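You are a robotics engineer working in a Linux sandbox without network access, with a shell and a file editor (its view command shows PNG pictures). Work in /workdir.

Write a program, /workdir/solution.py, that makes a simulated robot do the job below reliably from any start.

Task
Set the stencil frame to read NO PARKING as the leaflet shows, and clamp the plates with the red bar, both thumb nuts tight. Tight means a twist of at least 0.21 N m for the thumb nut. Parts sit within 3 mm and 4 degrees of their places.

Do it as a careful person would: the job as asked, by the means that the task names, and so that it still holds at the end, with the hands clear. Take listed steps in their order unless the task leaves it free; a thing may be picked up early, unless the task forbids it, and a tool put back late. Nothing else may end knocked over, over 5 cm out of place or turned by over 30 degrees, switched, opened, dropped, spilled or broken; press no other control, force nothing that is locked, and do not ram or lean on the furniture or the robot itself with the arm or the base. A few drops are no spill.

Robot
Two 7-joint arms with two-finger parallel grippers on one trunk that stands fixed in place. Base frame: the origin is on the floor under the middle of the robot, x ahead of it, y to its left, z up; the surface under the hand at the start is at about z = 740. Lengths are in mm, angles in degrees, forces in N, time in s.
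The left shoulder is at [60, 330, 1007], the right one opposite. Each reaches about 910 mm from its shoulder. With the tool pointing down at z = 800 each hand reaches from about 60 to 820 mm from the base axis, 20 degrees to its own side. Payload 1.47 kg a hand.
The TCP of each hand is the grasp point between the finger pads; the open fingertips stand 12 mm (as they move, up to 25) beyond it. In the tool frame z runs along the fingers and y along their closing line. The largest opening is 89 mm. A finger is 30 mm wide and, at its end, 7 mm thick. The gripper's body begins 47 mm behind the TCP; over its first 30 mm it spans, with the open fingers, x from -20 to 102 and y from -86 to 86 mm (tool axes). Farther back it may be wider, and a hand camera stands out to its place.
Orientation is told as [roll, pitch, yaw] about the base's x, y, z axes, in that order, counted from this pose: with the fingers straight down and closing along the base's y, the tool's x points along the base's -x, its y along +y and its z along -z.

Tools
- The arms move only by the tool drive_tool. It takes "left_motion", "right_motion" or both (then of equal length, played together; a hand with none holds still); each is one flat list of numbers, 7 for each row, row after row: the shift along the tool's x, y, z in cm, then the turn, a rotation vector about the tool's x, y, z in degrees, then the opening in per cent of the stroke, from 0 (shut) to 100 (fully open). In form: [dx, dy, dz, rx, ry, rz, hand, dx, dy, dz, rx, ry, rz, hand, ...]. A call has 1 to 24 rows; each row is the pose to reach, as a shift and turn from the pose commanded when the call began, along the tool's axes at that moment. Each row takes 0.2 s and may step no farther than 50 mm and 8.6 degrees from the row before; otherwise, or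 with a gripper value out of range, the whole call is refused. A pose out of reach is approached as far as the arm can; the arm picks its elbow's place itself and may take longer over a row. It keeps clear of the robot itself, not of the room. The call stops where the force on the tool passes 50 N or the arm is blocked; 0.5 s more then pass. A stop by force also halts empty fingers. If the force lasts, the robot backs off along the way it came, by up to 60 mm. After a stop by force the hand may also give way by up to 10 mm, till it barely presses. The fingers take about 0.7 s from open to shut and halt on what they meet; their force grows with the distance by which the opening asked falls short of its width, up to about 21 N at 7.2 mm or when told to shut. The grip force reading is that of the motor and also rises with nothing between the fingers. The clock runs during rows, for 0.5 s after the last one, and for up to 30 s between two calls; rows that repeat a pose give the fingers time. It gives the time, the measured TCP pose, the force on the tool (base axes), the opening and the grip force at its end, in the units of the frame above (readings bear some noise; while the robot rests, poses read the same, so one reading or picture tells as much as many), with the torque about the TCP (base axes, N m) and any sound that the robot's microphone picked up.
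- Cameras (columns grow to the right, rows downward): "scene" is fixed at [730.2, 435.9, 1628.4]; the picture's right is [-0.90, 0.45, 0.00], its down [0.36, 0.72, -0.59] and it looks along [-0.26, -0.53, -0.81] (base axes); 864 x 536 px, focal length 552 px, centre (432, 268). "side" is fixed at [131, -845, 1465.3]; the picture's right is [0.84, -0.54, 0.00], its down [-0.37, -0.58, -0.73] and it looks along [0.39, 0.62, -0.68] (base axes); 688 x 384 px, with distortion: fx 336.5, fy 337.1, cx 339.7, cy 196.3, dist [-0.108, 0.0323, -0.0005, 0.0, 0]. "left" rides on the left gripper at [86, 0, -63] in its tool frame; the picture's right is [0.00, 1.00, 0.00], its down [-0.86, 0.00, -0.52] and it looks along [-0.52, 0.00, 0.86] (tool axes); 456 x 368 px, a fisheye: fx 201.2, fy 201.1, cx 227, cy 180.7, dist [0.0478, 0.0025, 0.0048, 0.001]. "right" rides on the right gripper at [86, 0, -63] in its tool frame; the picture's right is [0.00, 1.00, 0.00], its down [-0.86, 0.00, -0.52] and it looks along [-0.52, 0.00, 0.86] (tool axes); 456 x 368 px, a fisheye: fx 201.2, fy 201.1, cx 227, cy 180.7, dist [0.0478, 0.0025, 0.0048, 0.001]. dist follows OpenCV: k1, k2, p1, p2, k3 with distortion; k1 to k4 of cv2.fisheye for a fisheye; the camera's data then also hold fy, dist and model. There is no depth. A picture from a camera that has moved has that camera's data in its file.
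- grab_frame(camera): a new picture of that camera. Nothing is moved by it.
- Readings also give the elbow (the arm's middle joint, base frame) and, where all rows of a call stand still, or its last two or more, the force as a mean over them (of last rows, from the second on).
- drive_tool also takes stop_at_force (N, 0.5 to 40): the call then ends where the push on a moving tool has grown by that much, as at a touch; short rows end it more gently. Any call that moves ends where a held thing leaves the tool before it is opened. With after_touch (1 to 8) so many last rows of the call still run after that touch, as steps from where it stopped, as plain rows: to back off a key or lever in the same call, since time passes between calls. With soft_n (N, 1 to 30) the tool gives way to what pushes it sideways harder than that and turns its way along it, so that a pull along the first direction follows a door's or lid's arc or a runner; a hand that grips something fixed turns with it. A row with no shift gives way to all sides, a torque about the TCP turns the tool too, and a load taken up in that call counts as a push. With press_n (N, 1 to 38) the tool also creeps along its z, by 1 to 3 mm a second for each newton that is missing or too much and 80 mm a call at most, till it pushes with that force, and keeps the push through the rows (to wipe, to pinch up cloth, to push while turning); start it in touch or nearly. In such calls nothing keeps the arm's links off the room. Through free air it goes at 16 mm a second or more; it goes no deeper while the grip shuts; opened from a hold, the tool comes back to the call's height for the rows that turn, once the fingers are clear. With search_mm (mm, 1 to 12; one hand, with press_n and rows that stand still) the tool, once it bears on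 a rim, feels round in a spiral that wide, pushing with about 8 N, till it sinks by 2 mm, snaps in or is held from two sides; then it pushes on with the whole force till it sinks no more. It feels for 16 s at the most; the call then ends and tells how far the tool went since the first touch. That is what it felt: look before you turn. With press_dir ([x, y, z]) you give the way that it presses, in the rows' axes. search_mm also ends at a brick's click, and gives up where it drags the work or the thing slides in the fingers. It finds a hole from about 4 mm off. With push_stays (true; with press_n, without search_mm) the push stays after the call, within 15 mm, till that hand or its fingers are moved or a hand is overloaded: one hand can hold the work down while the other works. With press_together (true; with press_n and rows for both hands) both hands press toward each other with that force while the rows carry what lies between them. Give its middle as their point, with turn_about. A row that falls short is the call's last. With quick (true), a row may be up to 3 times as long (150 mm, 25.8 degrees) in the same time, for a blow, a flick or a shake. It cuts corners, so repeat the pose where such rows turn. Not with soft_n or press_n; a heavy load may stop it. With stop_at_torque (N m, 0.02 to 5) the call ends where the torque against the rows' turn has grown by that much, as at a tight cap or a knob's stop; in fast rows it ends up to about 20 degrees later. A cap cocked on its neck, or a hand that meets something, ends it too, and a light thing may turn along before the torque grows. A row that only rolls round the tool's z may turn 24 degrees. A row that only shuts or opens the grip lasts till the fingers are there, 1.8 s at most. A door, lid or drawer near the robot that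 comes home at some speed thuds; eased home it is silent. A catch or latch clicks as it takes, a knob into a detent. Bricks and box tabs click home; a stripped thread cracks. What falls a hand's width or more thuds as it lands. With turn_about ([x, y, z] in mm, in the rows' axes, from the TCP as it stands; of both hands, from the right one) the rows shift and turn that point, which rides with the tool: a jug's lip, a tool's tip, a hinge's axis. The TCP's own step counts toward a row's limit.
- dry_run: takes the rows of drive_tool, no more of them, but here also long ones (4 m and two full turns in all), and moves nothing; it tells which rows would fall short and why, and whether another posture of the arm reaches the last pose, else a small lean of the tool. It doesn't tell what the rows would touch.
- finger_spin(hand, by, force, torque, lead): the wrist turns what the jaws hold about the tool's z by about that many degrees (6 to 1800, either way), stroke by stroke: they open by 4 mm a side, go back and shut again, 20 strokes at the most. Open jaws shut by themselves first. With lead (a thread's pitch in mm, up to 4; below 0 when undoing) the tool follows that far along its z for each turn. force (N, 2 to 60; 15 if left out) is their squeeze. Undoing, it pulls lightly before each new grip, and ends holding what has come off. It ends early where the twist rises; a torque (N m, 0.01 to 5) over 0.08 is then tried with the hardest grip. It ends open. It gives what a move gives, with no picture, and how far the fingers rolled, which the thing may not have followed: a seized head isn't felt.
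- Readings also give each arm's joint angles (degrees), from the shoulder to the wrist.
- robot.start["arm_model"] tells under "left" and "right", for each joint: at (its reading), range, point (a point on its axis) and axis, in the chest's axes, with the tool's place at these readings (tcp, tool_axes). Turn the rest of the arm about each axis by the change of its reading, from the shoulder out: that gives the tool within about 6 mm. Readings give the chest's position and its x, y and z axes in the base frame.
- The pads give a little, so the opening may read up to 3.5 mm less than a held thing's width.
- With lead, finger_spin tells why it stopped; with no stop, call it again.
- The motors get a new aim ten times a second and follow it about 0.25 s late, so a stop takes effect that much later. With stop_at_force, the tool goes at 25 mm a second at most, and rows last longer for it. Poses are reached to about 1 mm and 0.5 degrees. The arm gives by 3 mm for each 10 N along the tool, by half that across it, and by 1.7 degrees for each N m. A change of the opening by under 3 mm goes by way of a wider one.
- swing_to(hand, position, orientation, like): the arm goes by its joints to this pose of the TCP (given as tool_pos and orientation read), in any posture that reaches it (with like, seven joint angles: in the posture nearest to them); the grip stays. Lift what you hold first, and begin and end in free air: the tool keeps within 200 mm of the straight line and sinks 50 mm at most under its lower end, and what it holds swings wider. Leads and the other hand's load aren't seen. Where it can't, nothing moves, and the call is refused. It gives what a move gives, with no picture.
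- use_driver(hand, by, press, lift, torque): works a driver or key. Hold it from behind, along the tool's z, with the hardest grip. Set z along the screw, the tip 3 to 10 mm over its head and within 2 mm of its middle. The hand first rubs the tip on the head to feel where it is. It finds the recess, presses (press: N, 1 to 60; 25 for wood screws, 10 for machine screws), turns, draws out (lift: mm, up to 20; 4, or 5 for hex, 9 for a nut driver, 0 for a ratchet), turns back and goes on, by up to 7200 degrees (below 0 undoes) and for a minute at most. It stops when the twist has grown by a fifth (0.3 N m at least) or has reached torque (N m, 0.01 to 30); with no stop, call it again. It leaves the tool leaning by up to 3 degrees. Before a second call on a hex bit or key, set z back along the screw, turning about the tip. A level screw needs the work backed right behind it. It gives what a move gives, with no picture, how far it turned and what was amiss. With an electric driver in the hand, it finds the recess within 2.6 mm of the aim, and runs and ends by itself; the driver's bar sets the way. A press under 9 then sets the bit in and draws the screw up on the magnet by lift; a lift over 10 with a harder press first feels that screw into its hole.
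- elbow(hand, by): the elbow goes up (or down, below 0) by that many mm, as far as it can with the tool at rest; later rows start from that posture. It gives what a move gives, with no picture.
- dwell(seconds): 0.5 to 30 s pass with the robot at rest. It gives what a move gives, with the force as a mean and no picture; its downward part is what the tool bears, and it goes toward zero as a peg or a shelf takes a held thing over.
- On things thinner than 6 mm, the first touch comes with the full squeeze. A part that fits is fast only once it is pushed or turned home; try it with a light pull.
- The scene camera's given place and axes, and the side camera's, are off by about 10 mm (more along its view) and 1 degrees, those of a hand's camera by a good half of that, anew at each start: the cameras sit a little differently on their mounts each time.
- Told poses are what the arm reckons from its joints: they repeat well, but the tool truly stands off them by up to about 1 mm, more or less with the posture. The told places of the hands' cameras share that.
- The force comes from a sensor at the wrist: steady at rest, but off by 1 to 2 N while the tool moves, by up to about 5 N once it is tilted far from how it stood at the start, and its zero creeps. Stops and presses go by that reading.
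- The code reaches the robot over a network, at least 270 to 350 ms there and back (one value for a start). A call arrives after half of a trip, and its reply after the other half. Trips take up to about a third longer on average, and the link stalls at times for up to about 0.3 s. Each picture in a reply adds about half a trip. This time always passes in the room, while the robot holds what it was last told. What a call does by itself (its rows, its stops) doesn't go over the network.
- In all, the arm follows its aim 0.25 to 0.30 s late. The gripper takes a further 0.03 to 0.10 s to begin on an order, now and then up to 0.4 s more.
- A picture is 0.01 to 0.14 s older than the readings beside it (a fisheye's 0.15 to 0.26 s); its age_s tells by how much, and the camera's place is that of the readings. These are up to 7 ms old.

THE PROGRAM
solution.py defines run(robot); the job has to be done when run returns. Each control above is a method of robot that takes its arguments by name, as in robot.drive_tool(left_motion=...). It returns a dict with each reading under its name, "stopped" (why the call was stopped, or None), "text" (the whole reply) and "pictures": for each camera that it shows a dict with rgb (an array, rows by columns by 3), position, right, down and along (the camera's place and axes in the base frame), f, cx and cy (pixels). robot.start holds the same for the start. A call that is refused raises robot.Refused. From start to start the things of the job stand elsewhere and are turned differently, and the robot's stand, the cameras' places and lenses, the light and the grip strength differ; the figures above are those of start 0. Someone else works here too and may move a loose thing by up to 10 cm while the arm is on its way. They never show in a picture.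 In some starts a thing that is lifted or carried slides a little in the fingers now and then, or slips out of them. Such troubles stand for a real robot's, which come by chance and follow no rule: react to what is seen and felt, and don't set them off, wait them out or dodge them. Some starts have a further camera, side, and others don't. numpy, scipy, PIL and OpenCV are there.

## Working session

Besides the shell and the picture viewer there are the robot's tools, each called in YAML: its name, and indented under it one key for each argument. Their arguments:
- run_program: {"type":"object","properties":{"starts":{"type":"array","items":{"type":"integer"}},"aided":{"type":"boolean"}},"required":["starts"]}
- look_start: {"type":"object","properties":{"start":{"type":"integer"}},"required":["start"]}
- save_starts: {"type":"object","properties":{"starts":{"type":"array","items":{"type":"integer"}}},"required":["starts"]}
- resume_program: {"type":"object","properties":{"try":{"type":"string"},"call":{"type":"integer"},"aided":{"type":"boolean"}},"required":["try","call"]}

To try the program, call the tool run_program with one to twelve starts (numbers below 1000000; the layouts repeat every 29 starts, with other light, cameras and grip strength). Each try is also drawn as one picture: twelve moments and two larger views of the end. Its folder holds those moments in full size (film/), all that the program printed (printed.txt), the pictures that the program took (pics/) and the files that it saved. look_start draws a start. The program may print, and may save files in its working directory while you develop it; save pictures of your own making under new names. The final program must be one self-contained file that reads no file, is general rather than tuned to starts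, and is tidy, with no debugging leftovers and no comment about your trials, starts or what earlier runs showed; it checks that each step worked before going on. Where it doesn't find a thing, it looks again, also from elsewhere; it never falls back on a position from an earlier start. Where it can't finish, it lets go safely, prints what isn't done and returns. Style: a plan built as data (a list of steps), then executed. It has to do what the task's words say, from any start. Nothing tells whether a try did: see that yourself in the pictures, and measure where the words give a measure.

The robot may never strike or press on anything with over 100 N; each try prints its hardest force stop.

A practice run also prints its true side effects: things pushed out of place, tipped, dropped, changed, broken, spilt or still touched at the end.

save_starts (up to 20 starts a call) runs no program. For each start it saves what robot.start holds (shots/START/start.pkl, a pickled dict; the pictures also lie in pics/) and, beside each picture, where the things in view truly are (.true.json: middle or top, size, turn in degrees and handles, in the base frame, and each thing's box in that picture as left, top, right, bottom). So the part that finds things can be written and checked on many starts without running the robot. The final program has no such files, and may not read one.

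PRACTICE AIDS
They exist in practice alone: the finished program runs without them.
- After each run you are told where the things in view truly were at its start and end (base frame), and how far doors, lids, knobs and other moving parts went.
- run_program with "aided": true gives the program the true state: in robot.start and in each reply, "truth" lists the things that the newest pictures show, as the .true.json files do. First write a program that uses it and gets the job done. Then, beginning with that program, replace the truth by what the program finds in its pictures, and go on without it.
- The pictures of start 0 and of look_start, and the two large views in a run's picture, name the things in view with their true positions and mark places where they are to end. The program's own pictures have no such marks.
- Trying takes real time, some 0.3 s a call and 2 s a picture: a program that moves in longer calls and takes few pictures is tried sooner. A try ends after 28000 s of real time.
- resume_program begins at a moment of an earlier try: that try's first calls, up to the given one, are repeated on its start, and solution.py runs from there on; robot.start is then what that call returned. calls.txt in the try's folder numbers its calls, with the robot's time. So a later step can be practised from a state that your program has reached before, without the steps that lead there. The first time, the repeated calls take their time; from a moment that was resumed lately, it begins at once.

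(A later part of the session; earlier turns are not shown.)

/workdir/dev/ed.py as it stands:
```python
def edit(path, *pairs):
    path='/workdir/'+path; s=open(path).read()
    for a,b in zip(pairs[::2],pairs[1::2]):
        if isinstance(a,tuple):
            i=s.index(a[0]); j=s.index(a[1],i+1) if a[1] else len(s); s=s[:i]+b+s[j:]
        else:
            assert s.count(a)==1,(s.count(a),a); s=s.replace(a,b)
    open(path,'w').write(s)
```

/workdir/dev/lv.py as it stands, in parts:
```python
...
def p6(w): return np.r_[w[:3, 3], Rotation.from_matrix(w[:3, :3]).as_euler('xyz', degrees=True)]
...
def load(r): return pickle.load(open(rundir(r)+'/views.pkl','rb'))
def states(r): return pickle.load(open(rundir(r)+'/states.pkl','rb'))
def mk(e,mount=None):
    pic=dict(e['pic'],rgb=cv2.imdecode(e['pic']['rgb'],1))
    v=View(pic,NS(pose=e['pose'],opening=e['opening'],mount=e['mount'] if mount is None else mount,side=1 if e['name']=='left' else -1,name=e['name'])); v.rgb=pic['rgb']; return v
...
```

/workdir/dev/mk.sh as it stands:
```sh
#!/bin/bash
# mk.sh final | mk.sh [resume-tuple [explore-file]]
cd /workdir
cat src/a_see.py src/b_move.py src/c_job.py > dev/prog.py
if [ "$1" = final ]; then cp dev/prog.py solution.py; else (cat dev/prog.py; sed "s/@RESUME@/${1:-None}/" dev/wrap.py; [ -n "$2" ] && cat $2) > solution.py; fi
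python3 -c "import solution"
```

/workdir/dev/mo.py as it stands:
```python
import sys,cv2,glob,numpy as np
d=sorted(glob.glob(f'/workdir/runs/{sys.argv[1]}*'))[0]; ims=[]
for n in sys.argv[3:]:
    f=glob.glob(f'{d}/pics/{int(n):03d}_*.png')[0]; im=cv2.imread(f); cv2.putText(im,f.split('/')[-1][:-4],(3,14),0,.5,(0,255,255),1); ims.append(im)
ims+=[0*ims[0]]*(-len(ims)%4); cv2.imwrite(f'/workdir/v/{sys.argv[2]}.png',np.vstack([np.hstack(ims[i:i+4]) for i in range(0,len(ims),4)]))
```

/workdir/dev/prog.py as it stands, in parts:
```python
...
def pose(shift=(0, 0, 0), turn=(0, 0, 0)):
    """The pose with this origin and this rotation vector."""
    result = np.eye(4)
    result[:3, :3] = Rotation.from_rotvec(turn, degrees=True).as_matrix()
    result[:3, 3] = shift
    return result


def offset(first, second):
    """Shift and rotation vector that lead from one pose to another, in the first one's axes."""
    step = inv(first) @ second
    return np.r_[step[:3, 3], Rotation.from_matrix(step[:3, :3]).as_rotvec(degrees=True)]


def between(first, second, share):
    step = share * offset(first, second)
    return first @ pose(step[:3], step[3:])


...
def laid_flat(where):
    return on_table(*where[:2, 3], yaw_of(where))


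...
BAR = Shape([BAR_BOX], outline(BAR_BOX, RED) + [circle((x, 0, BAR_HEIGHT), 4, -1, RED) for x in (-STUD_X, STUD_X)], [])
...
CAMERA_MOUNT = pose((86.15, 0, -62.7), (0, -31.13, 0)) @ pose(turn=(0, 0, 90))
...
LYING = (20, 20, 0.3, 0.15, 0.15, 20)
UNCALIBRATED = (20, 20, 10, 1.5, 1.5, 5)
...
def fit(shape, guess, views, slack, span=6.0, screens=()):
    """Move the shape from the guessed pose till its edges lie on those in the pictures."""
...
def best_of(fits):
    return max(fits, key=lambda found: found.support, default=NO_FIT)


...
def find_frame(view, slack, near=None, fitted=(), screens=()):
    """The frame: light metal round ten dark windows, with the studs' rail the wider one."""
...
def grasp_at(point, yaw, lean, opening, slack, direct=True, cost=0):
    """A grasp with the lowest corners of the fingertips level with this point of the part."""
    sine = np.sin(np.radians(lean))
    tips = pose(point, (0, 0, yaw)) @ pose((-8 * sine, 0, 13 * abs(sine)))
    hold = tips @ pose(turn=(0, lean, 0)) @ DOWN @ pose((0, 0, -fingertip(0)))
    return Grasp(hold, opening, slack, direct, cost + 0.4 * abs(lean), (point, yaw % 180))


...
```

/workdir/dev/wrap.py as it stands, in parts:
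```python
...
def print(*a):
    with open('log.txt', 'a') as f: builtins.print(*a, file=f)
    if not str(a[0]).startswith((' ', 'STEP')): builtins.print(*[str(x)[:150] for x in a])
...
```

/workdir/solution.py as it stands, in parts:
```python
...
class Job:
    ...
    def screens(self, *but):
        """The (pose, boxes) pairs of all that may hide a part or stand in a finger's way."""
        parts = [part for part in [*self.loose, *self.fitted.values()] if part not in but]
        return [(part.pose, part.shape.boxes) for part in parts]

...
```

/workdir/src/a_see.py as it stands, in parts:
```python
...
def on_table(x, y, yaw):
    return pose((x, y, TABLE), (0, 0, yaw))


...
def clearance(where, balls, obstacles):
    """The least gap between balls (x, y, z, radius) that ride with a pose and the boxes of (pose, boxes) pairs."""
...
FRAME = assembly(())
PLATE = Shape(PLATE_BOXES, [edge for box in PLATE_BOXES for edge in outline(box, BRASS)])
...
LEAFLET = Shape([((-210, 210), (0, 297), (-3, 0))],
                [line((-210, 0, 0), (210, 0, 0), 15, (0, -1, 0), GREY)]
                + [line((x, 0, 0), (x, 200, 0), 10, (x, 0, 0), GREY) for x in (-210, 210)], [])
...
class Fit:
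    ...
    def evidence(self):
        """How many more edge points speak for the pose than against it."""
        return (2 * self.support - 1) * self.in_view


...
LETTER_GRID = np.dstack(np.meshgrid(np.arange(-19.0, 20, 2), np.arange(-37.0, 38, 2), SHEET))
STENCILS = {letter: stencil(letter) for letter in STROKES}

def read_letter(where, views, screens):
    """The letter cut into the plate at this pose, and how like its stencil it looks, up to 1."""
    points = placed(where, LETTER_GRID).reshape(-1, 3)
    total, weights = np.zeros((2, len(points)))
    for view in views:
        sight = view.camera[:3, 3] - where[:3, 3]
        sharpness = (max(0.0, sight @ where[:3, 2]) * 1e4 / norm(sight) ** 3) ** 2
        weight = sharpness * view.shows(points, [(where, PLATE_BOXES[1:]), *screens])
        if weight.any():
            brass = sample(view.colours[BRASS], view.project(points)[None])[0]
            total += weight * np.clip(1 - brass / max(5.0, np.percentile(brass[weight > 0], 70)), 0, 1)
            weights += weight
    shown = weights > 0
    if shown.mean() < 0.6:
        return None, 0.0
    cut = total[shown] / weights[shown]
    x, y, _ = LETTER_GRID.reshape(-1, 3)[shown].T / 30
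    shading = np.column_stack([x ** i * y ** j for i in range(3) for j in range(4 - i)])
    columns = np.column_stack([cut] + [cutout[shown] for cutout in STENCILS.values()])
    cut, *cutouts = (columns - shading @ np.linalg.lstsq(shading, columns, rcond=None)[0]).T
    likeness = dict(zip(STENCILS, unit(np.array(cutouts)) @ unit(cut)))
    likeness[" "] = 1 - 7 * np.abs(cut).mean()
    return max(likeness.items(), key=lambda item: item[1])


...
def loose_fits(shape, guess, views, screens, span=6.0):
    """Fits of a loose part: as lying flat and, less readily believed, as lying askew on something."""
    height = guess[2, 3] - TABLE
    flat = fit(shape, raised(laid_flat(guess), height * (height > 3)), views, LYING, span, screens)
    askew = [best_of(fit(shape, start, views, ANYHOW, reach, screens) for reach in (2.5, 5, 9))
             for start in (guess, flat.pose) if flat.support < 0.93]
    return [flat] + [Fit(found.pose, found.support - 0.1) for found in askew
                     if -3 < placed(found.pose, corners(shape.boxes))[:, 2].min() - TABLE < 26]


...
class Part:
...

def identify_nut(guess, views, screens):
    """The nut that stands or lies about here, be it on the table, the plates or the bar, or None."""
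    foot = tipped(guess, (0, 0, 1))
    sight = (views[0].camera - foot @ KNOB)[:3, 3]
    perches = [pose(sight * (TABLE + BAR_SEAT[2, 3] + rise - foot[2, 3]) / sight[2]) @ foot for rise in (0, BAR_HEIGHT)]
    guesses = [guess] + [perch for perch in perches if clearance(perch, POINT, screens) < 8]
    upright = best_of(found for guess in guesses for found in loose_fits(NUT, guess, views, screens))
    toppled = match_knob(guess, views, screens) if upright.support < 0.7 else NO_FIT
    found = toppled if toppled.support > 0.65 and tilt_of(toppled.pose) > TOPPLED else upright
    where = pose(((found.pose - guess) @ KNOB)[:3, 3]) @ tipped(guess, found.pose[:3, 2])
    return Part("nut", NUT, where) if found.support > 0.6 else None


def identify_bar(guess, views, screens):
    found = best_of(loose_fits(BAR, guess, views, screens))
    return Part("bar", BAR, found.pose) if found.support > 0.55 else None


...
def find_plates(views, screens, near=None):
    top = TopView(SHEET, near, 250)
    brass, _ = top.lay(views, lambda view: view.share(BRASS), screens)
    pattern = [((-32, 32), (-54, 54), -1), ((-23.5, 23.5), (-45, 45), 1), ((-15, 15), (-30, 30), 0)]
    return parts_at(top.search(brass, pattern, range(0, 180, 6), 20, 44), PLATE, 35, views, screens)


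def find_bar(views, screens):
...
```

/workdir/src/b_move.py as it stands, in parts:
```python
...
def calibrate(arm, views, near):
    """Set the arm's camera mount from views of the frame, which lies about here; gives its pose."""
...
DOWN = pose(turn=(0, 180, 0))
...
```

```bash
cd /workdir/dev; cat t61.py; cat > t63.py <<'E'
from lv import *
L={e['n']:e for e in load('047_start58028')}; s=states('047_start58028')[0]
for a,b,c,d in ((251,253,259,258),(298,300,306,305)):
    for n in (a,b): L[n]['opening']=34
    for n in (c,d): L[n]['opening']=17
    vs=[mk(L[a]),mk(L[b])]; mid=(L[a]['pose'][:3,3]+L[b]['pose'][:3,3])/2; dd=L[a]['pose'][:3,3]-L[b]['pose'][:3,3]
    f=best_of(fit(BAR,pose((mid[0],mid[1]+dy,740),(0,0,np.degrees(np.arctan2(dd[1],dd[0])))),vs,LYING,sp) for dy in range(-30,31,10) for sp in (3,6))
    print(f.support,p6(f.pose),[(v.arm.name,offset(f.pose,v.tool@DOWN)) for v in vs])
    for n in (c,d):
        v=mk(L[n]); side=v.arm.side
        g=grasp_at((-side*170,0,7),90-side*90,0,34,(10,3,1,1,.3,1))
        guess=v.tool@inv(g.hold)
        print(n,v.arm.name,[(sp,round(r.support,2),r.in_view,offset(guess,r.pose)) for sp in (3,6,12) for r in [fit(BAR,guess,[v],g.slack,sp)]])
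        print('   any',[(sp,round(r.support,2),r.in_view,offset(guess,r.pose)) for sp in (3,6,12) for r in [fit(BAR,guess,[v],(10,3,3,3,1,2),sp)]])
E
python3 t63.py; grep -n "" ../runs/047_start58028/printed.txt | head -20; sed -n 215,262p ../runs/047_start58028/calls.txt | cut -c1-200
```

```text
from lv import *
import json
from multiprocessing import Pool
def views_of(r, opening=88.9):
    out=[]
    for f in sorted(glob.glob(rundir(r)+'/pics/*.png')):
        pic=json.load(open(f[:-4]+'.json')); n,name=f.split('/')[-1][:-4].split('_')
        if n=='000': continue
        pic['rgb']=cv2.imencode('.png',cv2.imread(f)[...,::-1])[1]
        ax=Rotation.from_matrix(np.c_[pic['right'],pic['down'],pic['along']])
        out.append(dict(pic=pic,name=name,pose=pose(pic['position'],ax.as_rotvec(degrees=True))@inv(CAMERA_MOUNT),opening=opening,mount=CAMERA_MOUNT,n=int(n),fits=[]))
    return out
def one(a):
    r,f0=a
    L=views_of(r); mounts=[]; V=[]
    for name,es in (('left',L[2:6]),('right',L[6:10])):
        vs=[mk(e) for e in es]; arm=vs[0].arm
        for v in vs: v.arm=arm
        fd=calibrate(arm,vs,on_table(*f0)); print(r,name,fd.support,p6(fd.pose),offset(CAMERA_MOUNT,arm.mount)); mounts.append(arm.mount); V+=vs
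    for e in L:
        e['mount']=mounts[e['name']=='right']
        if e['pose'][2,3]<850: e['opening']=22
    pickle.dump(L,open(rundir(r)+'/views.pkl','wb'))
    fr=fd.pose; lf=find_leaflet(V).pose; sc=[(lf,LEAFLET.boxes),(fr,FRAME.screens)]
    P=find_plates(V,sc)+find_nuts(V,sc)+find_bar(V,sc); nm={id(v):k for k,v in SH.items()}
    s=dict(frame=fr,leaflet=lf,loose=[(p.name,nm[id(p.shape)],p.pose) for p in P],fitted={},mounts=mounts,grips=[42,42],calls=0)
    pickle.dump({0:s},open(rundir(r)+'/states.pkl','wb'))
if __name__=='__main__': Pool(2).map(one,(('047_start58019',(551,-25,-91)),('047_start58028',(517,-124,-89))))
0.9646464646464646 [410.09   0.42 740.11   0.01   0.06 -89.77] [('right', array([ 167.47,   -0.14,   76.86,    0.22,    0.16, -179.91])), ('left', array([-172.38,    0.13,   76.26,   -0.27,   -0.1 ,    0.23]))]
259 right [(3, np.float64(0.83), 60, array([ 2.07, -0.66, -0.34,  0.06, -0.09, -0.07])), (6, np.float64(0.83), 60, array([ 2.07, -0.66, -0.35,  0.07, -0.08, -0.07])), (12, np.float64(0.83), 60, array([ 2.07, -0.65, -0.35,  0.07, -0.08, -0.07]))]
   any [(3, np.float64(0.83), 60, array([ 2.18, -0.28, -2.38,  0.17, -0.55, -0.14])), (6, np.float64(0.83), 60, array([ 2.18, -0.29, -2.37,  0.18, -0.55, -0.14])), (12, np.float64(0.83), 60, array([ 2.19, -0.29, -2.5 ,  0.1 , -0.58, -0.15]))]
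258 left [(3, np.float64(1.0), 66, array([ 3.83,  0.61,  0.22,  0.06,  0.01, -0.01])), (6, np.float64(1.0), 66, array([ 3.83,  0.61,  0.22,  0.06,  0.01, -0.01])), (12, np.float64(1.0), 66, array([ 3.83,  0.6 ,  0.22,  0.06,  0.01, -0.01]))]
   any [(3, np.float64(1.0), 66, array([ 3.86,  0.75,  0.88,  0.56, -0.15, -0.  ])), (6, np.float64(1.0), 66, array([ 3.86,  0.75,  0.89,  0.52, -0.15, -0.  ])), (12, np.float64(1.0), 66, array([ 3.86,  0.75,  0.89,  0.53, -0.15, -0.  ]))]
0.93 [408.37   0.32 740.19   0.01  -0.01 -90.08] [('right', array([166.65,   0.58,  77.42,  -0.38,   0.  , 179.87])), ('left', array([-174.04,    1.34,   77.02,    0.12,   -0.25,    0.22]))]
306 right [(3, np.float64(0.83), 60, array([ 2.5 , -0.54, -0.22, -0.06, -0.06, -0.1 ])), (6, np.float64(0.83), 60, array([ 2.5 , -0.54, -0.23, -0.07, -0.07, -0.1 ])), (12, np.float64(0.83), 60, array([ 2.5 , -0.54, -0.23, -0.07, -0.07, -0.1 ]))]
   any [(3, np.float64(0.83), 59, array([ 2.57, -0.42, -2.02, -0.85, -0.51, -0.18])), (6, np.float64(0.83), 59, array([ 2.57, -0.42, -2.03, -0.89, -0.51, -0.18])), (12, np.float64(0.83), 59, array([ 2.57, -0.44, -1.98, -0.91, -0.5 , -0.18]))]
305 left [(3, np.float64(1.0), 66, array([ 4.55,  0.57, -0.07,  0.04, -0.01, -0.02])), (6, np.float64(1.0), 66, array([ 4.55,  0.57, -0.07,  0.04, -0.01, -0.02])), (12, np.float64(1.0), 66, array([ 4.54,  0.57, -0.07,  0.04, -0.01, -0.02]))]
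   any [(3, np.float64(1.0), 66, array([ 4.54,  0.64, -0.11,  0.3 , -0.  , -0.02])), (6, np.float64(1.0), 66, array([ 4.54,  0.64, -0.11,  0.31, -0.  , -0.02])), (12, np.float64(1.0), 66, array([ 4.54,  0.65, -0.13,  0.35,  0.  , -0.02]))]
1:set plate 1, 'N': the move was stopped: stopped in row 1 (left hand): the held thing left the tool; the commanded pose is now the measured one
2:set plate 9, 'N': the move was stopped: stopped in row 9 (right hand): the held thing left the tool; the commanded pose is now the measured one
3:set plate 9, 'N': the part does not lie where it was seen
4:lay the bar over the studs: the move was stopped: stopped in row 9 (left hand): the held thing left the tool; the commanded pose is now the measured one
5:lay the bar over the studs: the bar does not lie where it was seen
6:lay the bar over the studs: the bar is no longer in the fingers
7:lay the bar over the studs: the move was stopped: stopped in row 1 (right hand): the held thing left the tool; the commanded pose is now the measured one
8:lay the bar over the studs: the bar is no longer in the fingers
9:lay the bar over the studs: the bar is no longer in the fingers
10:lay the bar over the studs: the bar is no longer in the fingers
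11:lay the bar over the studs: the bar is no longer in the fingers
12:lay the bar over the studs: the bar is no longer in the fingers
13:lay the bar over the studs: the bar is no longer in the fingers
14:lay the bar over the studs: the bar is no longer in the fingers
15:lay the bar over the studs: the bar is no longer in the fingers
16:lay the bar over the studs: the bar is no longer in the fingers
17:lay the bar over the studs: the bar is no longer in the fingers
18:lay the bar over the studs: the bar is no longer in the fingers
19:lay the bar over the studs: the bar is no longer in the fingers
20:lay the bar over the studs: the bar is no longer in the fingers
215 487.7 s drive_tool
216 489.4 s drive_tool
217 491.0 s drive_tool
218 494.2 s drive_tool
219 494.6 s grab_frame
220 495.3 s grab_frame
221 496.6 s drive_tool
222 499.5 s drive_tool
223 505.2 s drive_tool
224 507.6 s drive_tool
225 509.3 s drive_tool
226 511.0 s drive_tool
227 513.0 s drive_tool
228 513.4 s grab_frame
229 515.5 s drive_tool
230 515.9 s grab_frame
231 519.7 s drive_tool
232 521.5 s drive_tool
233 523.0 s drive_tool
234 524.0 s drive_tool
235 529.7 s drive_tool
236 531.3 s drive_tool
237 533.0 s drive_tool
238 534.1 s drive_tool
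239 535.6 s drive_tool
240 535.9 s grab_frame
241 538.0 s drive_tool
242 538.3 s grab_frame
243 542.1 s drive_tool
244 543.9 s drive_tool
245 545.4 s drive_tool
246 548.5 s drive_tool
247 548.9 s grab_frame
248 549.5 s grab_frame
249 550.9 s drive_tool
250 553.8 s drive_tool
251 559.2 s drive_tool
252 560.9 s drive_tool
253 562.6 s drive_tool
254 564.4 s drive_tool
255 566.3 s drive_tool
256 566.6 s grab_frame
257 568.7 s drive_tool
258 569.1 s grab_frame
259 573.1 s drive_tool
260 574.6 s drive_tool
261 576.1 s drive_tool
262 578.5 s drive_tool
```

```bash
cd /workdir/dev; cat > t64.py <<'E'
from lv import *
LL=load('047_start58028'); L={e['n']:e for e in LL}; s=states('047_start58028')[0]
arms={n:NS(pose=None,opening=88.9,mount=CAMERA_MOUNT,side=sd,name=n) for n,sd in (('left',1),('right',-1))}
def V(e,op=None):
    if op: e['opening']=op
    v=mk(e); v.arm=arms[e['name']]; return v
fits=[find_frame(V(e),UNCALIBRATED) for e in LL[:2]]
fr=laid_flat(between(fits[0].pose,fits[1].pose,.5)); print(p6(fr),[f.support for f in fits])
frames=[]
for n,es in (('left',LL[2:6]),('right',LL[6:10])):
    f=calibrate(arms[n],[V(e) for e in es],fr); frames.append(f.pose); fr=between(frames[0],frames[-1],.5)
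    print(n,f.support,p6(f.pose),offset(CAMERA_MOUNT,arms[n].mount),offset(CAMERA_MOUNT,es[0]['mount']))
for e in LL:
    if e['n']>205: print(e['n'],e['name'],p6(e['pose']@DOWN))
E
python3 t64.py | head -60; ls ../runs/047_start58028; cat ../runs/047_start58028/*.txt | grep -i -A25 "truly\|true" | head -50
```

```text
[ 519.   -125.79  740.      0.      0.    -88.87] [np.float64(0.8978494623655914), np.float64(0.8457300275482094)]
left 0.8917431192660551 [ 517.03 -124.54  740.      0.      0.    -89.  ] [-0.99 -1.34 -6.88  0.62  0.37  0.2 ] [-0.99 -1.34 -6.88  0.62  0.37  0.2 ]
right 0.8885572139303483 [ 516.56 -124.92  740.      0.      0.    -89.25] [ 6.97 -0.69  5.06  0.42 -0.53  0.34] [ 6.97 -0.69  5.06  0.42 -0.53  0.34]
210 right [ 564.69 -398.68  821.53   -0.38   -0.22  -89.06]
217 right [ 564.09 -354.19  822.79   -0.1     0.41  -89.13]
219 left [445.22  53.71 854.53   0.06  -0.22 179.22]
222 left [ 446.43  -47.86  854.45    0.16   -0.3  -179.68]
226 right [ 448.84 -202.5   854.42    0.08   -0.14 -176.74]
228 right [ 449.74 -304.41  855.04    0.06   -0.1  -176.18]
230 right [370.44 -30.76 817.68   0.03   0.28  90.75]
232 left [366.43 340.38 816.42  -0.36  -0.34 -89.26]
243 right [369.54 -30.23 817.62  -0.01  -0.02  90.18]
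245 left [367.88 339.41 816.9   -0.08  -0.13 -89.56]
249 right [368.35 154.14 910.55   0.02  -0.23 103.41]
251 right [ 410.63 -167.14  816.78   -0.11    0.08   90.33]
253 left [409.51 172.71 816.56  -0.26  -0.04 -89.54]
258 left [441.1   29.56 820.06  -0.16   0.09 -89.15]
259 right [ 445.98 -310.55  820.49    0.03   -0.2    90.79]
268 right [ 410.32 -166.09  817.6    -0.01    0.4    90.12]
270 left [409.46 173.89 816.75  -0.14  -0.23 -89.92]
281 right [ 409.36 -166.52  817.84    0.22   -0.03   90.13]
283 left [410.36 174.25 816.78  -0.05  -0.18 -89.99]
288 left [440.47  29.4  819.9   -0.29   0.13 -89.27]
289 right [ 444.14 -311.6   820.94    0.25   -0.42   90.79]
298 right [ 408.72 -166.32  817.63   -0.      0.25   89.79]
300 left [409.95 174.37 817.19   0.13  -0.26 -89.86]
305 left [440.3   29.4  820.75   0.26   0.04 -89.12]
306 right [ 444.74 -310.43  820.26   -0.07    0.16   90.75]
315 right [ 408.47 -167.07  817.94    0.27    0.11   90.08]
317 left [408.99 173.63 816.81  -0.21  -0.2  -89.99]
322 left [439.81  29.29 818.59  -0.27  -0.06 -89.07]
323 right [ 445.03 -310.82  820.33    0.19    0.05   90.91]
332 right [ 407.47 -167.27  817.73    0.1     0.11   89.75]
334 left [408.56 173.56 817.    -0.21   0.   -90.27]
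339 left [440.46  29.39 819.8    0.07  -0.07 -89.21]
340 right [ 444.52 -310.19  820.69    0.13   -0.06   90.62]
349 right [ 408.25 -167.67  817.6     0.1     0.2    90.09]
351 left [408.22 173.03 817.4    0.22  -0.2  -89.88]
356 left [440.56  29.34 820.07   0.18  -0.12 -89.09]
357 right [ 445.3  -310.94  820.28    0.     -0.12   90.99]
366 right [ 408.01 -167.59  817.24   -0.13    0.3    89.82]
368 left [407.72 172.55 817.45   0.18  -0.1  -89.71]
373 left [440.44  29.26 819.96  -0.2    0.09 -89.09]
374 right [ 445.44 -310.8   820.48    0.07   -0.05   90.85]
383 right [ 407.94 -167.8   818.06   -0.01    0.23   90.31]
385 left [407.1  172.4  817.17   0.07  -0.51 -89.78]
390 left [440.25  29.27 820.04  -0.19   0.1  -89.1 ]
391 right [ 445.29 -311.07  821.19   -0.02    0.01   91.02]
399 right [ 408.74 -168.29  817.91   -0.08    0.4    90.37]
401 left [407.64 171.49 816.9    0.22  -0.33 -89.67]
407 left [440.38  29.09 819.16   0.18   0.03 -89.21]
408 right [ 445.17 -311.17  820.81    0.12    0.19   90.8 ]
416 right [ 409.69 -168.74  817.37    0.18    0.09   90.01]
418 left [409.06 170.92 817.1   -0.13  -0.4  -89.8 ]
423 left [440.06  29.51 819.93  -0.06   0.04 -88.99]
424 right [ 445.21 -310.67  820.95    0.18    0.1    90.93]
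433 right [ 409.19 -169.24  817.48    0.09    0.08   89.81]
435 left [409.1  170.53 816.94  -0.25  -0.29 -90.21]
440 left [440.1   29.1  819.64  -0.13   0.04 -89.11]
441 right [ 444.98 -310.9   820.86    0.1    -0.24   90.8 ]
calls.txt
film
film.png
pics
printed.txt
solution.py
states.pkl
views.pkl
```

```bash
cd /workdir/dev; python3 - <<'E'
from ed import edit
edit('src/a_see.py','''    return [flat] + [Fit(found.pose, found.support - 0.1) for found in askew''','''    return [flat] + [replace(found, support=found.support - 0.1) for found in askew''',
'''    found = best_of(loose_fits(BAR, guess, views, screens))
    return Part("bar"''','''    """The bar that lies about here, or None. Only its ends and holes tell how far along."""
    guesses = [guess @ pose((shift, 0, 0)) for shift in range(-96, 97, 8)]
    found = max((found for start in guesses for found in loose_fits(BAR, start, views, screens)), key=Fit.evidence)
    return Part("bar"''')
E
cd ..; dev/mk.sh final; cp bak/final_047.py solution.py; cd dev; cat wrap.py | head -70; ls ../runs | tr '\n' ' '
```

```text
# ==== development wrapper
import pickle, time, os, sys, traceback
np.set_printoptions(precision=2, suppress=True, linewidth=200)
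RESUME = @RESUME@
import builtins
def print(*a):
    with open('log.txt', 'a') as f: builtins.print(*a, file=f)
    if not str(a[0]).startswith((' ', 'STEP')): builtins.print(*[str(x)[:150] for x in a])
LOG = dict(views=[], calls=0, clock=0.0)
SH = dict(PLATE=PLATE, BAR=BAR, NUT=NUT, FRAME=FRAME, LEAFLET=LEAFLET)
def shname(s): return [k for k, v in SH.items() if v is s][0] if any(v is s for v in SH.values()) else 'FRAME'
def p6(w): return np.r_[w[:3, 3], Rotation.from_matrix(w[:3, :3]).as_euler('xyz', degrees=True)]
class Spy:
    def __init__(s, r): s.r = r; s.start = r.start; s.Refused = r.Refused
    def __getattr__(s, name):
        def f(**kw):
            LOG['calls'] += 1
            rep = getattr(s.r, name)(**kw)
            LOG['clock'] = rep.get('clock', LOG['clock'])
            who = [fr.name for fr in traceback.extract_stack()[-6:-1] if fr.name not in ('call', 'drive', 'carry_out', 'run', 'g', 'look')]
            if name != 'grab_frame':
                hs = [h for h in ('left', 'right') if h + '_motion' in kw or kw.get('hand') == h]
                print(f"  c{LOG['calls']} t{LOG['clock']} {name[:5]} {'>'.join(who[-3:])}", *[f"{h[0]} {rep[h+'_tool_pos']} {rep[h+'_orientation']} F{rep[h+'_wrist_force']} T{rep[h+'_torque']} o{rep[h+'_opening']}/{rep[h+'_finger_force']} q{np.round(rep[h+'_joint angles']).astype(int)}" for h in hs], ('STOP ' + str(rep['stopped']).replace('the force on the tool changed by as much as was asked','touch').split('; the commanded')[0]) if rep['stopped'] else '')
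                extra = [l for l in rep['text'].split('\n') if not l.startswith(('left_', 'right_', 'clock', 'chest', 'left joints', 'right joints', 'stopped in'))]
                if extra: print('   TEXT', ' | '.join(extra))
            return rep
        return f
_look = Hands.look
def look(self, arm):
    rep = self.robot.grab_frame(camera=arm.name); pic = rep['pictures'][arm.name]
    LOG['views'].append(dict(pic=pic, name=arm.name, pose=arm.pose, opening=arm.opening, mount=arm.mount, truth=rep.get('truth'), call=LOG['calls'], who=sys._getframe(1).f_code.co_name, fits=[]))
    print(f"  c{LOG['calls']} view {len(LOG['views'])-1} {arm.name} {LOG['views'][-1]['who']}")
    return View(pic, arm)
Hands.look = look
_ra = Arm.reckon_aim
def ra(self, path, stopped):
    e = p6(self.pose @ DOWN) - p6(path[-1] @ DOWN); print(f"   miss {self.name[0]} {e}"); _ra(self, path, stopped)
Arm.reckon_aim = ra
_fit = fit
def fit(shape, guess, views, slack, span=6.0, screens=()):
    r = _fit(shape, guess, views, slack, span, screens)
    names = [fr.name for fr in traceback.extract_stack()]
    if not any(n.startswith(('find_', 'calibrate')) for n in names):
        print(f"   fit {shname(shape)} {r.support:.2f} d{offset(guess, r.pose)} at{p6(r.pose)}")
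        if LOG['views']: LOG['views'][-1]['fits'].append((shname(shape), guess, r.pose, r.support, slack, span, list(screens)))
    return r
_cal = calibrate
def calibrate(arm, views, near):
    r = _cal(arm, views, near); print(f"   calibrate {arm.name} {r.support:.2f} at{p6(r.pose)} near{p6(near)}"); return r
def state(job):
    P = lambda p: (p.name, shname(p.shape), p.pose)
    return dict(frame=job.frame, leaflet=job.leaflet, loose=[P(p) for p in job.loose], fitted={k: P(p) for k, p in job.fitted.items()}, mounts=[a.mount for a in job.arms], grips=[a.grip for a in job.arms], calls=LOG['calls'])
def run(robot):
    job = Job(Spy(robot)); first = 0; states = {}; t0 = time.time()
    if RESUME:
        first = RESUME[1]; s = pickle.load(open(f'/workdir/runs/{RESUME[0]}/states.pkl', 'rb'))[first]
        P = lambda t: Part(t[0], SH[t[1]], t[2])
        job.frame, job.leaflet, job.loose, job.fitted = s['frame'], s['leaflet'], [P(t) for t in s['loose']], {k: P(t) for k, t in s['fitted'].items()}
        for a, m, g in zip(job.arms, s['mounts'], s['grips']): a.mount, a.grip = m, g
        LOG['calls'] = s['calls']
    try:
        if 'explore' in globals(): return explore(job)
        for number, step in list(enumerate(PLAN, 1))[max(0, first - 1):]:
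            states[number] = state(job)
            print(f"STEP {number} {step[0]} after call {LOG['calls']} t={LOG['clock']} real={time.time()-t0:.0f}")
            if not carry_out(job, *step):
                print('GAVE UP'); break
            if number == 1:
003_start24 004_start0 005_start0 007_start0 008_start0 009_start0 009_start10 010_start10 010_start24 010_start28 011_start10 011_start14 011_start17 011_start2 011_start21 011_start24 011_start28 011_start5 012_start14 013_start5 014_start1 014_start11 014_start12 014_start13 014_start17 014_start3 014_start4 014_start5 014_start6 014_start7 014_start8 014_start9 015_start15 015_start16 015_start18 015_start19 015_start20 015_start22 015_start23 015_start25 015_start26 015_start5 015_start6 015_start8 016_start18 016_start23 016_start27 016_start290 016_start292 016_start299 016_start300 016_start304 016_start311 016_start314 016_start318 016_start5 017_start5 018_start5 019_start5 020_start581 020_start583 020_start584 020_start586 020_start587 020_start588 020_start591 020_start592 020_start593 020_start595 020_start596 020_start597 027_start111 027_start32 027_start584 027_start63 027_start7001 027_start7006 027_start7023 027_start7041 027_start7078 027_start7096 027_start7099 027_start7114 028_start584 029_start584 030_start584 031_start1160 031_start1170 031_start1174 031_start1178 031_start1179 031_start1181 031_start1182 031_start1185 031_start1186 031_start1187 031_start1188 031_start32 032_start1185 033_start29000 033_start29001 033_start29002 033_start29003 033_start29004 033_start29005 033_start29006 033_start29007 033_start29008 033_start29009 033_start29010 033_start29011 034_start29000 035_start29007 036_start29000 037_start29012 037_start29013 037_start29014 037_start29015 037_start29016 037_start29017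 037_start29018 037_start29019 037_start29020 037_start29021 037_start29022 037_start29023 038_start123457 038_start246813 038_start29024 038_start29025 038_start29026 038_start29027 038_start29028 038_start381920 038_start477001 038_start613377 038_start750218 038_start908642 039_start381920 040_start381920 041_start381920 042_start381920 043_start381920 044_start381920 045_start381920 046_start381920 047_start58001 047_start58003 047_start58006 047_start58008 047_start58010 047_start58013 047_start58015 047_start58019 047_start58021 047_start58024 047_start58026 047_start58028 
```

```bash
cd /workdir/dev; python3 mo.py 047_start58019 a 46 49 55 131 133 135; cat ../runs/047_start58019/printed.txt | cut -c1-110 | uniq -c
```

```text
      1 set plate 1, 'N': the move was stopped: stopped in row 7 (left hand): the held thing left the tool; the comman
      3 set plate 1, 'N': the part does not lie where it was seen
      1 set plate 1, 'N': the plate does not lie in its pocket
     20 set plate 3, ' ': the part does not lie where it was seen
      1 Not done: set plate 3, ' '; set plate 4, 'P'; set plate 5, 'A'; set plate 6, 'R'; set plate 7, 'K'; set plate 
```

View /workdir/v/a.png

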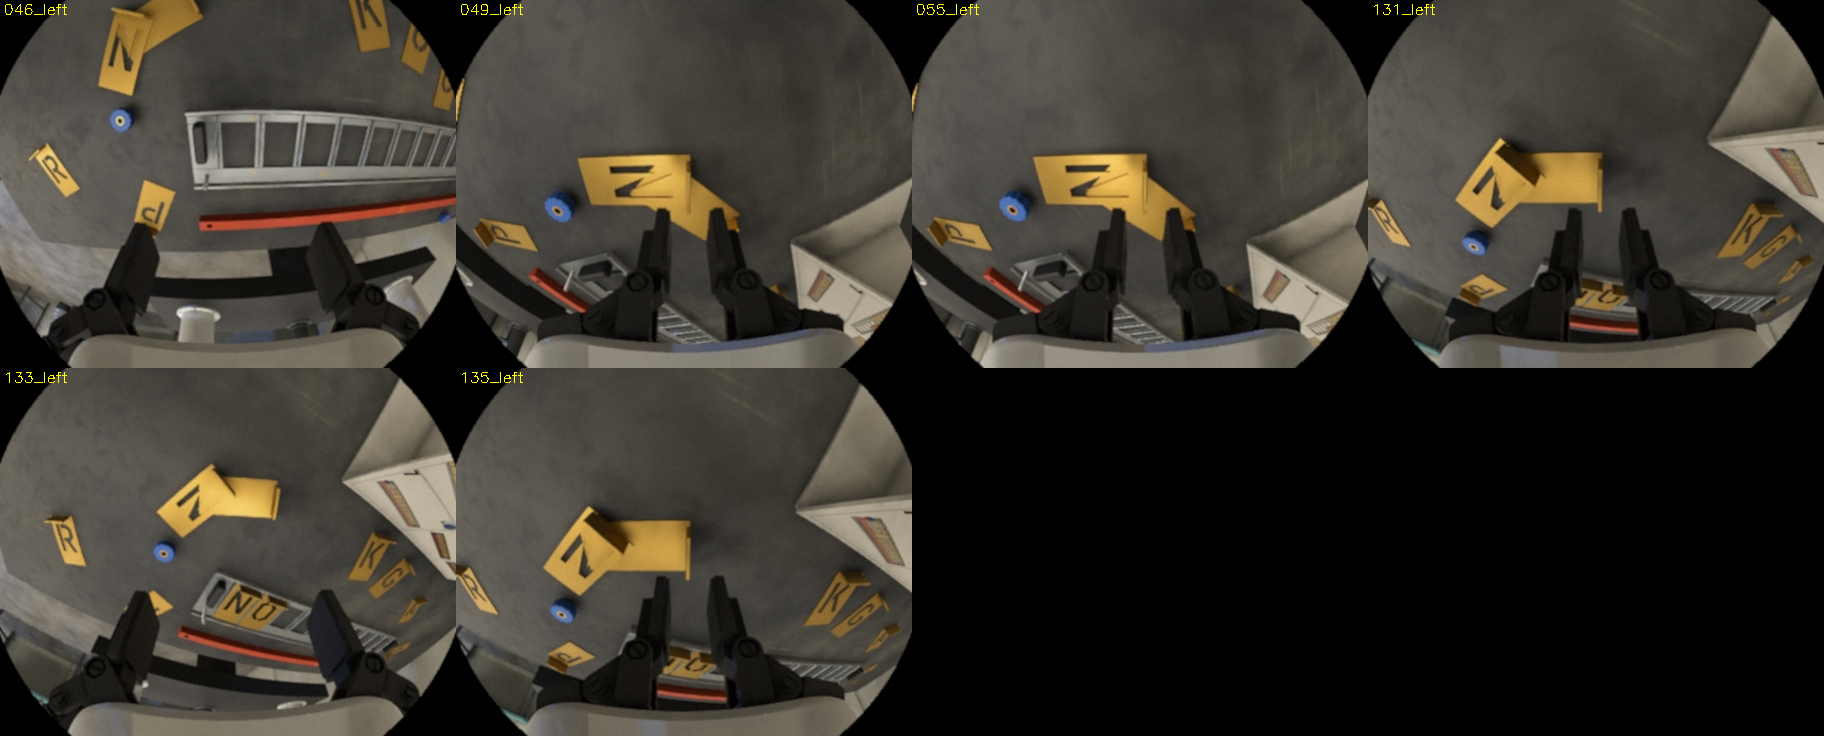

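```bash
cd /workdir/dev; python3 - <<'E'
from ed import edit
edit('src/a_see.py','''def read_letter(where, views, screens):
    """The letter cut into the plate at this pose, and how like its stencil it looks, up to 1."""
''','''def likenesses(where, views, screens):
    """How like each letter's stencil the plate at this pose looks, up to 1."""
''','''        return None, 0.0
    cut =''','''        return dict.fromkeys(STENCILS, 0.0)
    cut =''','''    return max(likeness.items(), key=lambda item: item[1])
''','''    return likeness


def read_letter(where, views, screens):
    """The letter cut into the plate at this pose, if any can be read, and its likeness."""
    return max([(None, 0.0), *likenesses(where, views, screens).items()], key=lambda item: item[1])
''','''def identify_nut(''','''def in_pile(where, screens):
    """Whether a plate at this pose lies on or under one of the plates among the screens."""
    points = np.c_[LETTER_GRID[::2, ::2].reshape(-1, 3) * (1.15, 1.15, 1), np.zeros(LETTER_GRID[::2, ::2, 0].size)]
    plates = [(laid_flat(other), boxes) for other, boxes in screens if boxes is PLATE.boxes]
    return clearance(laid_flat(where), points, plates) < 0.1


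def piled_plate(letter, guesses, views, screens):
    """The plate with this letter that lies about one of these poses, too crowded to be read, or None."""
    fits = [found for guess, half_turn in product(guesses, (0, 180))
            for found in loose_fits(PLATE, guess @ pose(turn=(0, 0, half_turn)), views, screens)
            if found.evidence() > 10]
    best = max(fits, key=lambda found: found.support + likenesses(found.pose, views, screens)[letter], default=None)
    return best and Part(letter, PLATE, best.pose)


def identify_nut(''')
E
cd ..; dev/mk.sh final; cp bak/final_047.py solution.py; cd dev; cat > t65.py <<'E'
from lv import *
import time
L={e['n']:e for e in load('047_start58019')}; s=states('047_start58019')[0]
fx=[(s['leaflet'],LEAFLET.boxes),(s['frame'],FRAME.screens)]
blank=[p for n,_,p in s['loose'] if n==' '][0]; print('blank',p6(blank))
P=find_plates([mk(L[46])],fx,blank); print([(p.name,p6(p.pose)) for p in P])
N=[p.pose for p in P if p.name=='N'][0]
for name,g,o,ns in (('N',N,blank,(49,55,46,133,131)),(' ',blank,N,(131,135,133))):
    for n in ns:
        v=mk(L[n]); sc=fx+[(o,PLATE.boxes)]
        print(repr(name),n,in_pile(g,sc))
        for h in (0,180):
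            print('   ',h,[(round(f.support,2),f.in_view,round(likenesses(f.pose,[v],sc)[name],2)) for f in loose_fits(PLATE,g@pose(turn=(0,0,h)),[v],sc)], '| plain',[(round(f.support,2),read_letter(f.pose,[v],fx)) for f in loose_fits(PLATE,g@pose(turn=(0,0,h)),[v],fx)][:1])
        p=piled_plate(name,[g],[v],sc); print('   ->',p and p6(p.pose))
L={e['n']:e for e in load('047_start58028')}; s=states('047_start58028')[0]
fx=[(s['leaflet'],LEAFLET.boxes),(s['frame'],FRAME.screens)]
print([p6(p.pose) for p in find_bar([mk(L[249])],fx)])
for a,b in ((251,253),(298,300),(230,232)):
    for n in (a,b): L[n]['opening']=34
    for dy in (0,17,-30,50):
        t=time.time(); p=identify_bar(on_table(409,dy,-90) if a>240 else on_table(368,155+dy,-89.3),[mk(L[a]),mk(L[b])],fx); print(a,dy,p and p6(p.pose),round(time.time()-t,1))
E
python3 t65.py | sed 's/np.float64//g'
```

```text
blank [ 714.57  285.79  739.99    0.     -0.01 -156.92]
[('R', array([545.46, 500.57, 740.03,  -0.01,   0.04, -70.17])), ('N', array([ 687.53,  328.41,  740.1 ,   -0.01,    0.03, -115.37]))]
'N' 49 True
    0 [((0.72), 50, (0.63)), ((0.9), 50, (0.65)), ((0.9), 50, (0.65))] | plain [((0.55), ('K', (0.6559415063119538)))]
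    180 [((0.64), 55, (0.36))] | plain [((0.54), ('O', (0.3702515645213808)))]
   -> [ 686.8   327.44  742.66   -0.21   -0.34 -115.54]
'N' 55 True
    0 [((0.84), 50, (0.64)), ((0.88), 51, (0.65)), ((0.88), 51, (0.65))] | plain [((0.63), ('K', (0.6525637762642998)))]
    180 [((0.67), 54, (0.35))] | plain [((0.55), ('O', (0.37937860431522513)))]
   -> [ 686.9   327.53  743.5     0.56    0.11 -115.45]
'N' 46 True
    0 [((0.96), 53, (0.71))] | plain [((0.77), ('N', (0.7141780561008132)))]
    180 [((0.72), 54, (0.5))] | plain [((0.57), ('N', (0.5037866400001829)))]
   -> [ 687.55  328.38  740.09   -0.01    0.03 -115.28]
'N' 133 True
    0 [((0.84), 51, (0.63)), ((0.86), 51, (0.63)), ((0.86), 51, (0.63))] | plain [((0.63), ('K', (0.6320013271194518)))]
    180 [((0.65), 54, (0.27)), ((0.59), 54, (0.26))] | plain [((0.55), ('O', (0.30388336852449327)))]
   -> [ 686.    328.29  744.56    4.97   -1.16 -115.36]
'N' 131 True
    0 [((0.61), 51, (0.68)), ((0.9), 52, (0.67)), ((0.9), 52, (0.67))] | plain [((0.45), ('K', (0.7252846722554069)))]
    180 [((0.52), 54, (0.36)), ((0.61), 55, (0.46)), ((0.6), 56, (0.33))] | plain [((0.43), ('N', (0.36520673313747043)))]
   -> [ 687.57  327.2   742.79   -0.61   -0.45 -115.47]
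' ' 131 True
    0 [((0.98), 47, (0.75))] | plain [((0.82), (' ', (0.3496351257189607)))]
    180 [((0.97), 39, (0.82))] | plain [((0.6), (' ', (0.35391149016963297)))]
   -> [714.64 285.25 740.06  -0.     0.02  23.16]
' ' 135 True
    0 [((0.98), 46, (0.7))] | plain [((0.78), (' ', (0.3519592349436147)))]
    180 [((0.95), 39, (0.7))] | plain [((0.57), (' ', (0.35737784525474536)))]
   -> [ 714.49  285.83  740.16   -0.01   -0.05 -156.85]
' ' 133 True
    0 [((0.96), 49, (0.82))] | plain [((0.79), (' ', (0.7238469290720329)))]
    180 [((0.91), 45, (0.85)), ((0.83), 45, (0.78)), ((0.83), 45, (0.78))] | plain [((0.57), (' ', (0.7210943193708957)))]
   -> [ 714.43  285.6   740.1     0.     -0.03 -156.81]
[array([409.3 ,  18.57, 739.98,  -0.01,   0.01,  90.23])]
251 0 [410.09   0.42 740.11   0.01   0.06 -89.77] 4.3
251 17 [410.09   0.43 740.11   0.01   0.06 -89.77] 4.7
251 -30 [410.09   0.42 740.11   0.01   0.06 -89.77] 6.2
251 50 [410.09   0.42 740.11   0.01   0.06 -89.77] 6.2
298 0 [408.38   0.31 740.18   0.01   0.   -90.08] 6.6
298 17 [408.38   0.31 740.18   0.01   0.   -90.08] 6.7
298 -30 [408.38   0.31 740.18   0.01  -0.   -90.08] 7.0
298 50 [408.38   0.31 740.18   0.01  -0.   -90.08] 5.7
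230 0 [368.52 155.47 740.12   0.    -0.01 -89.68] 6.4
230 17 [368.52 155.47 740.12   0.    -0.01 -89.68] 7.2
230 -30 [368.53 155.47 740.12   0.    -0.01 -89.68] 5.8
230 50 [368.52 155.47 740.12   0.    -0.01 -89.68] 6.4
```

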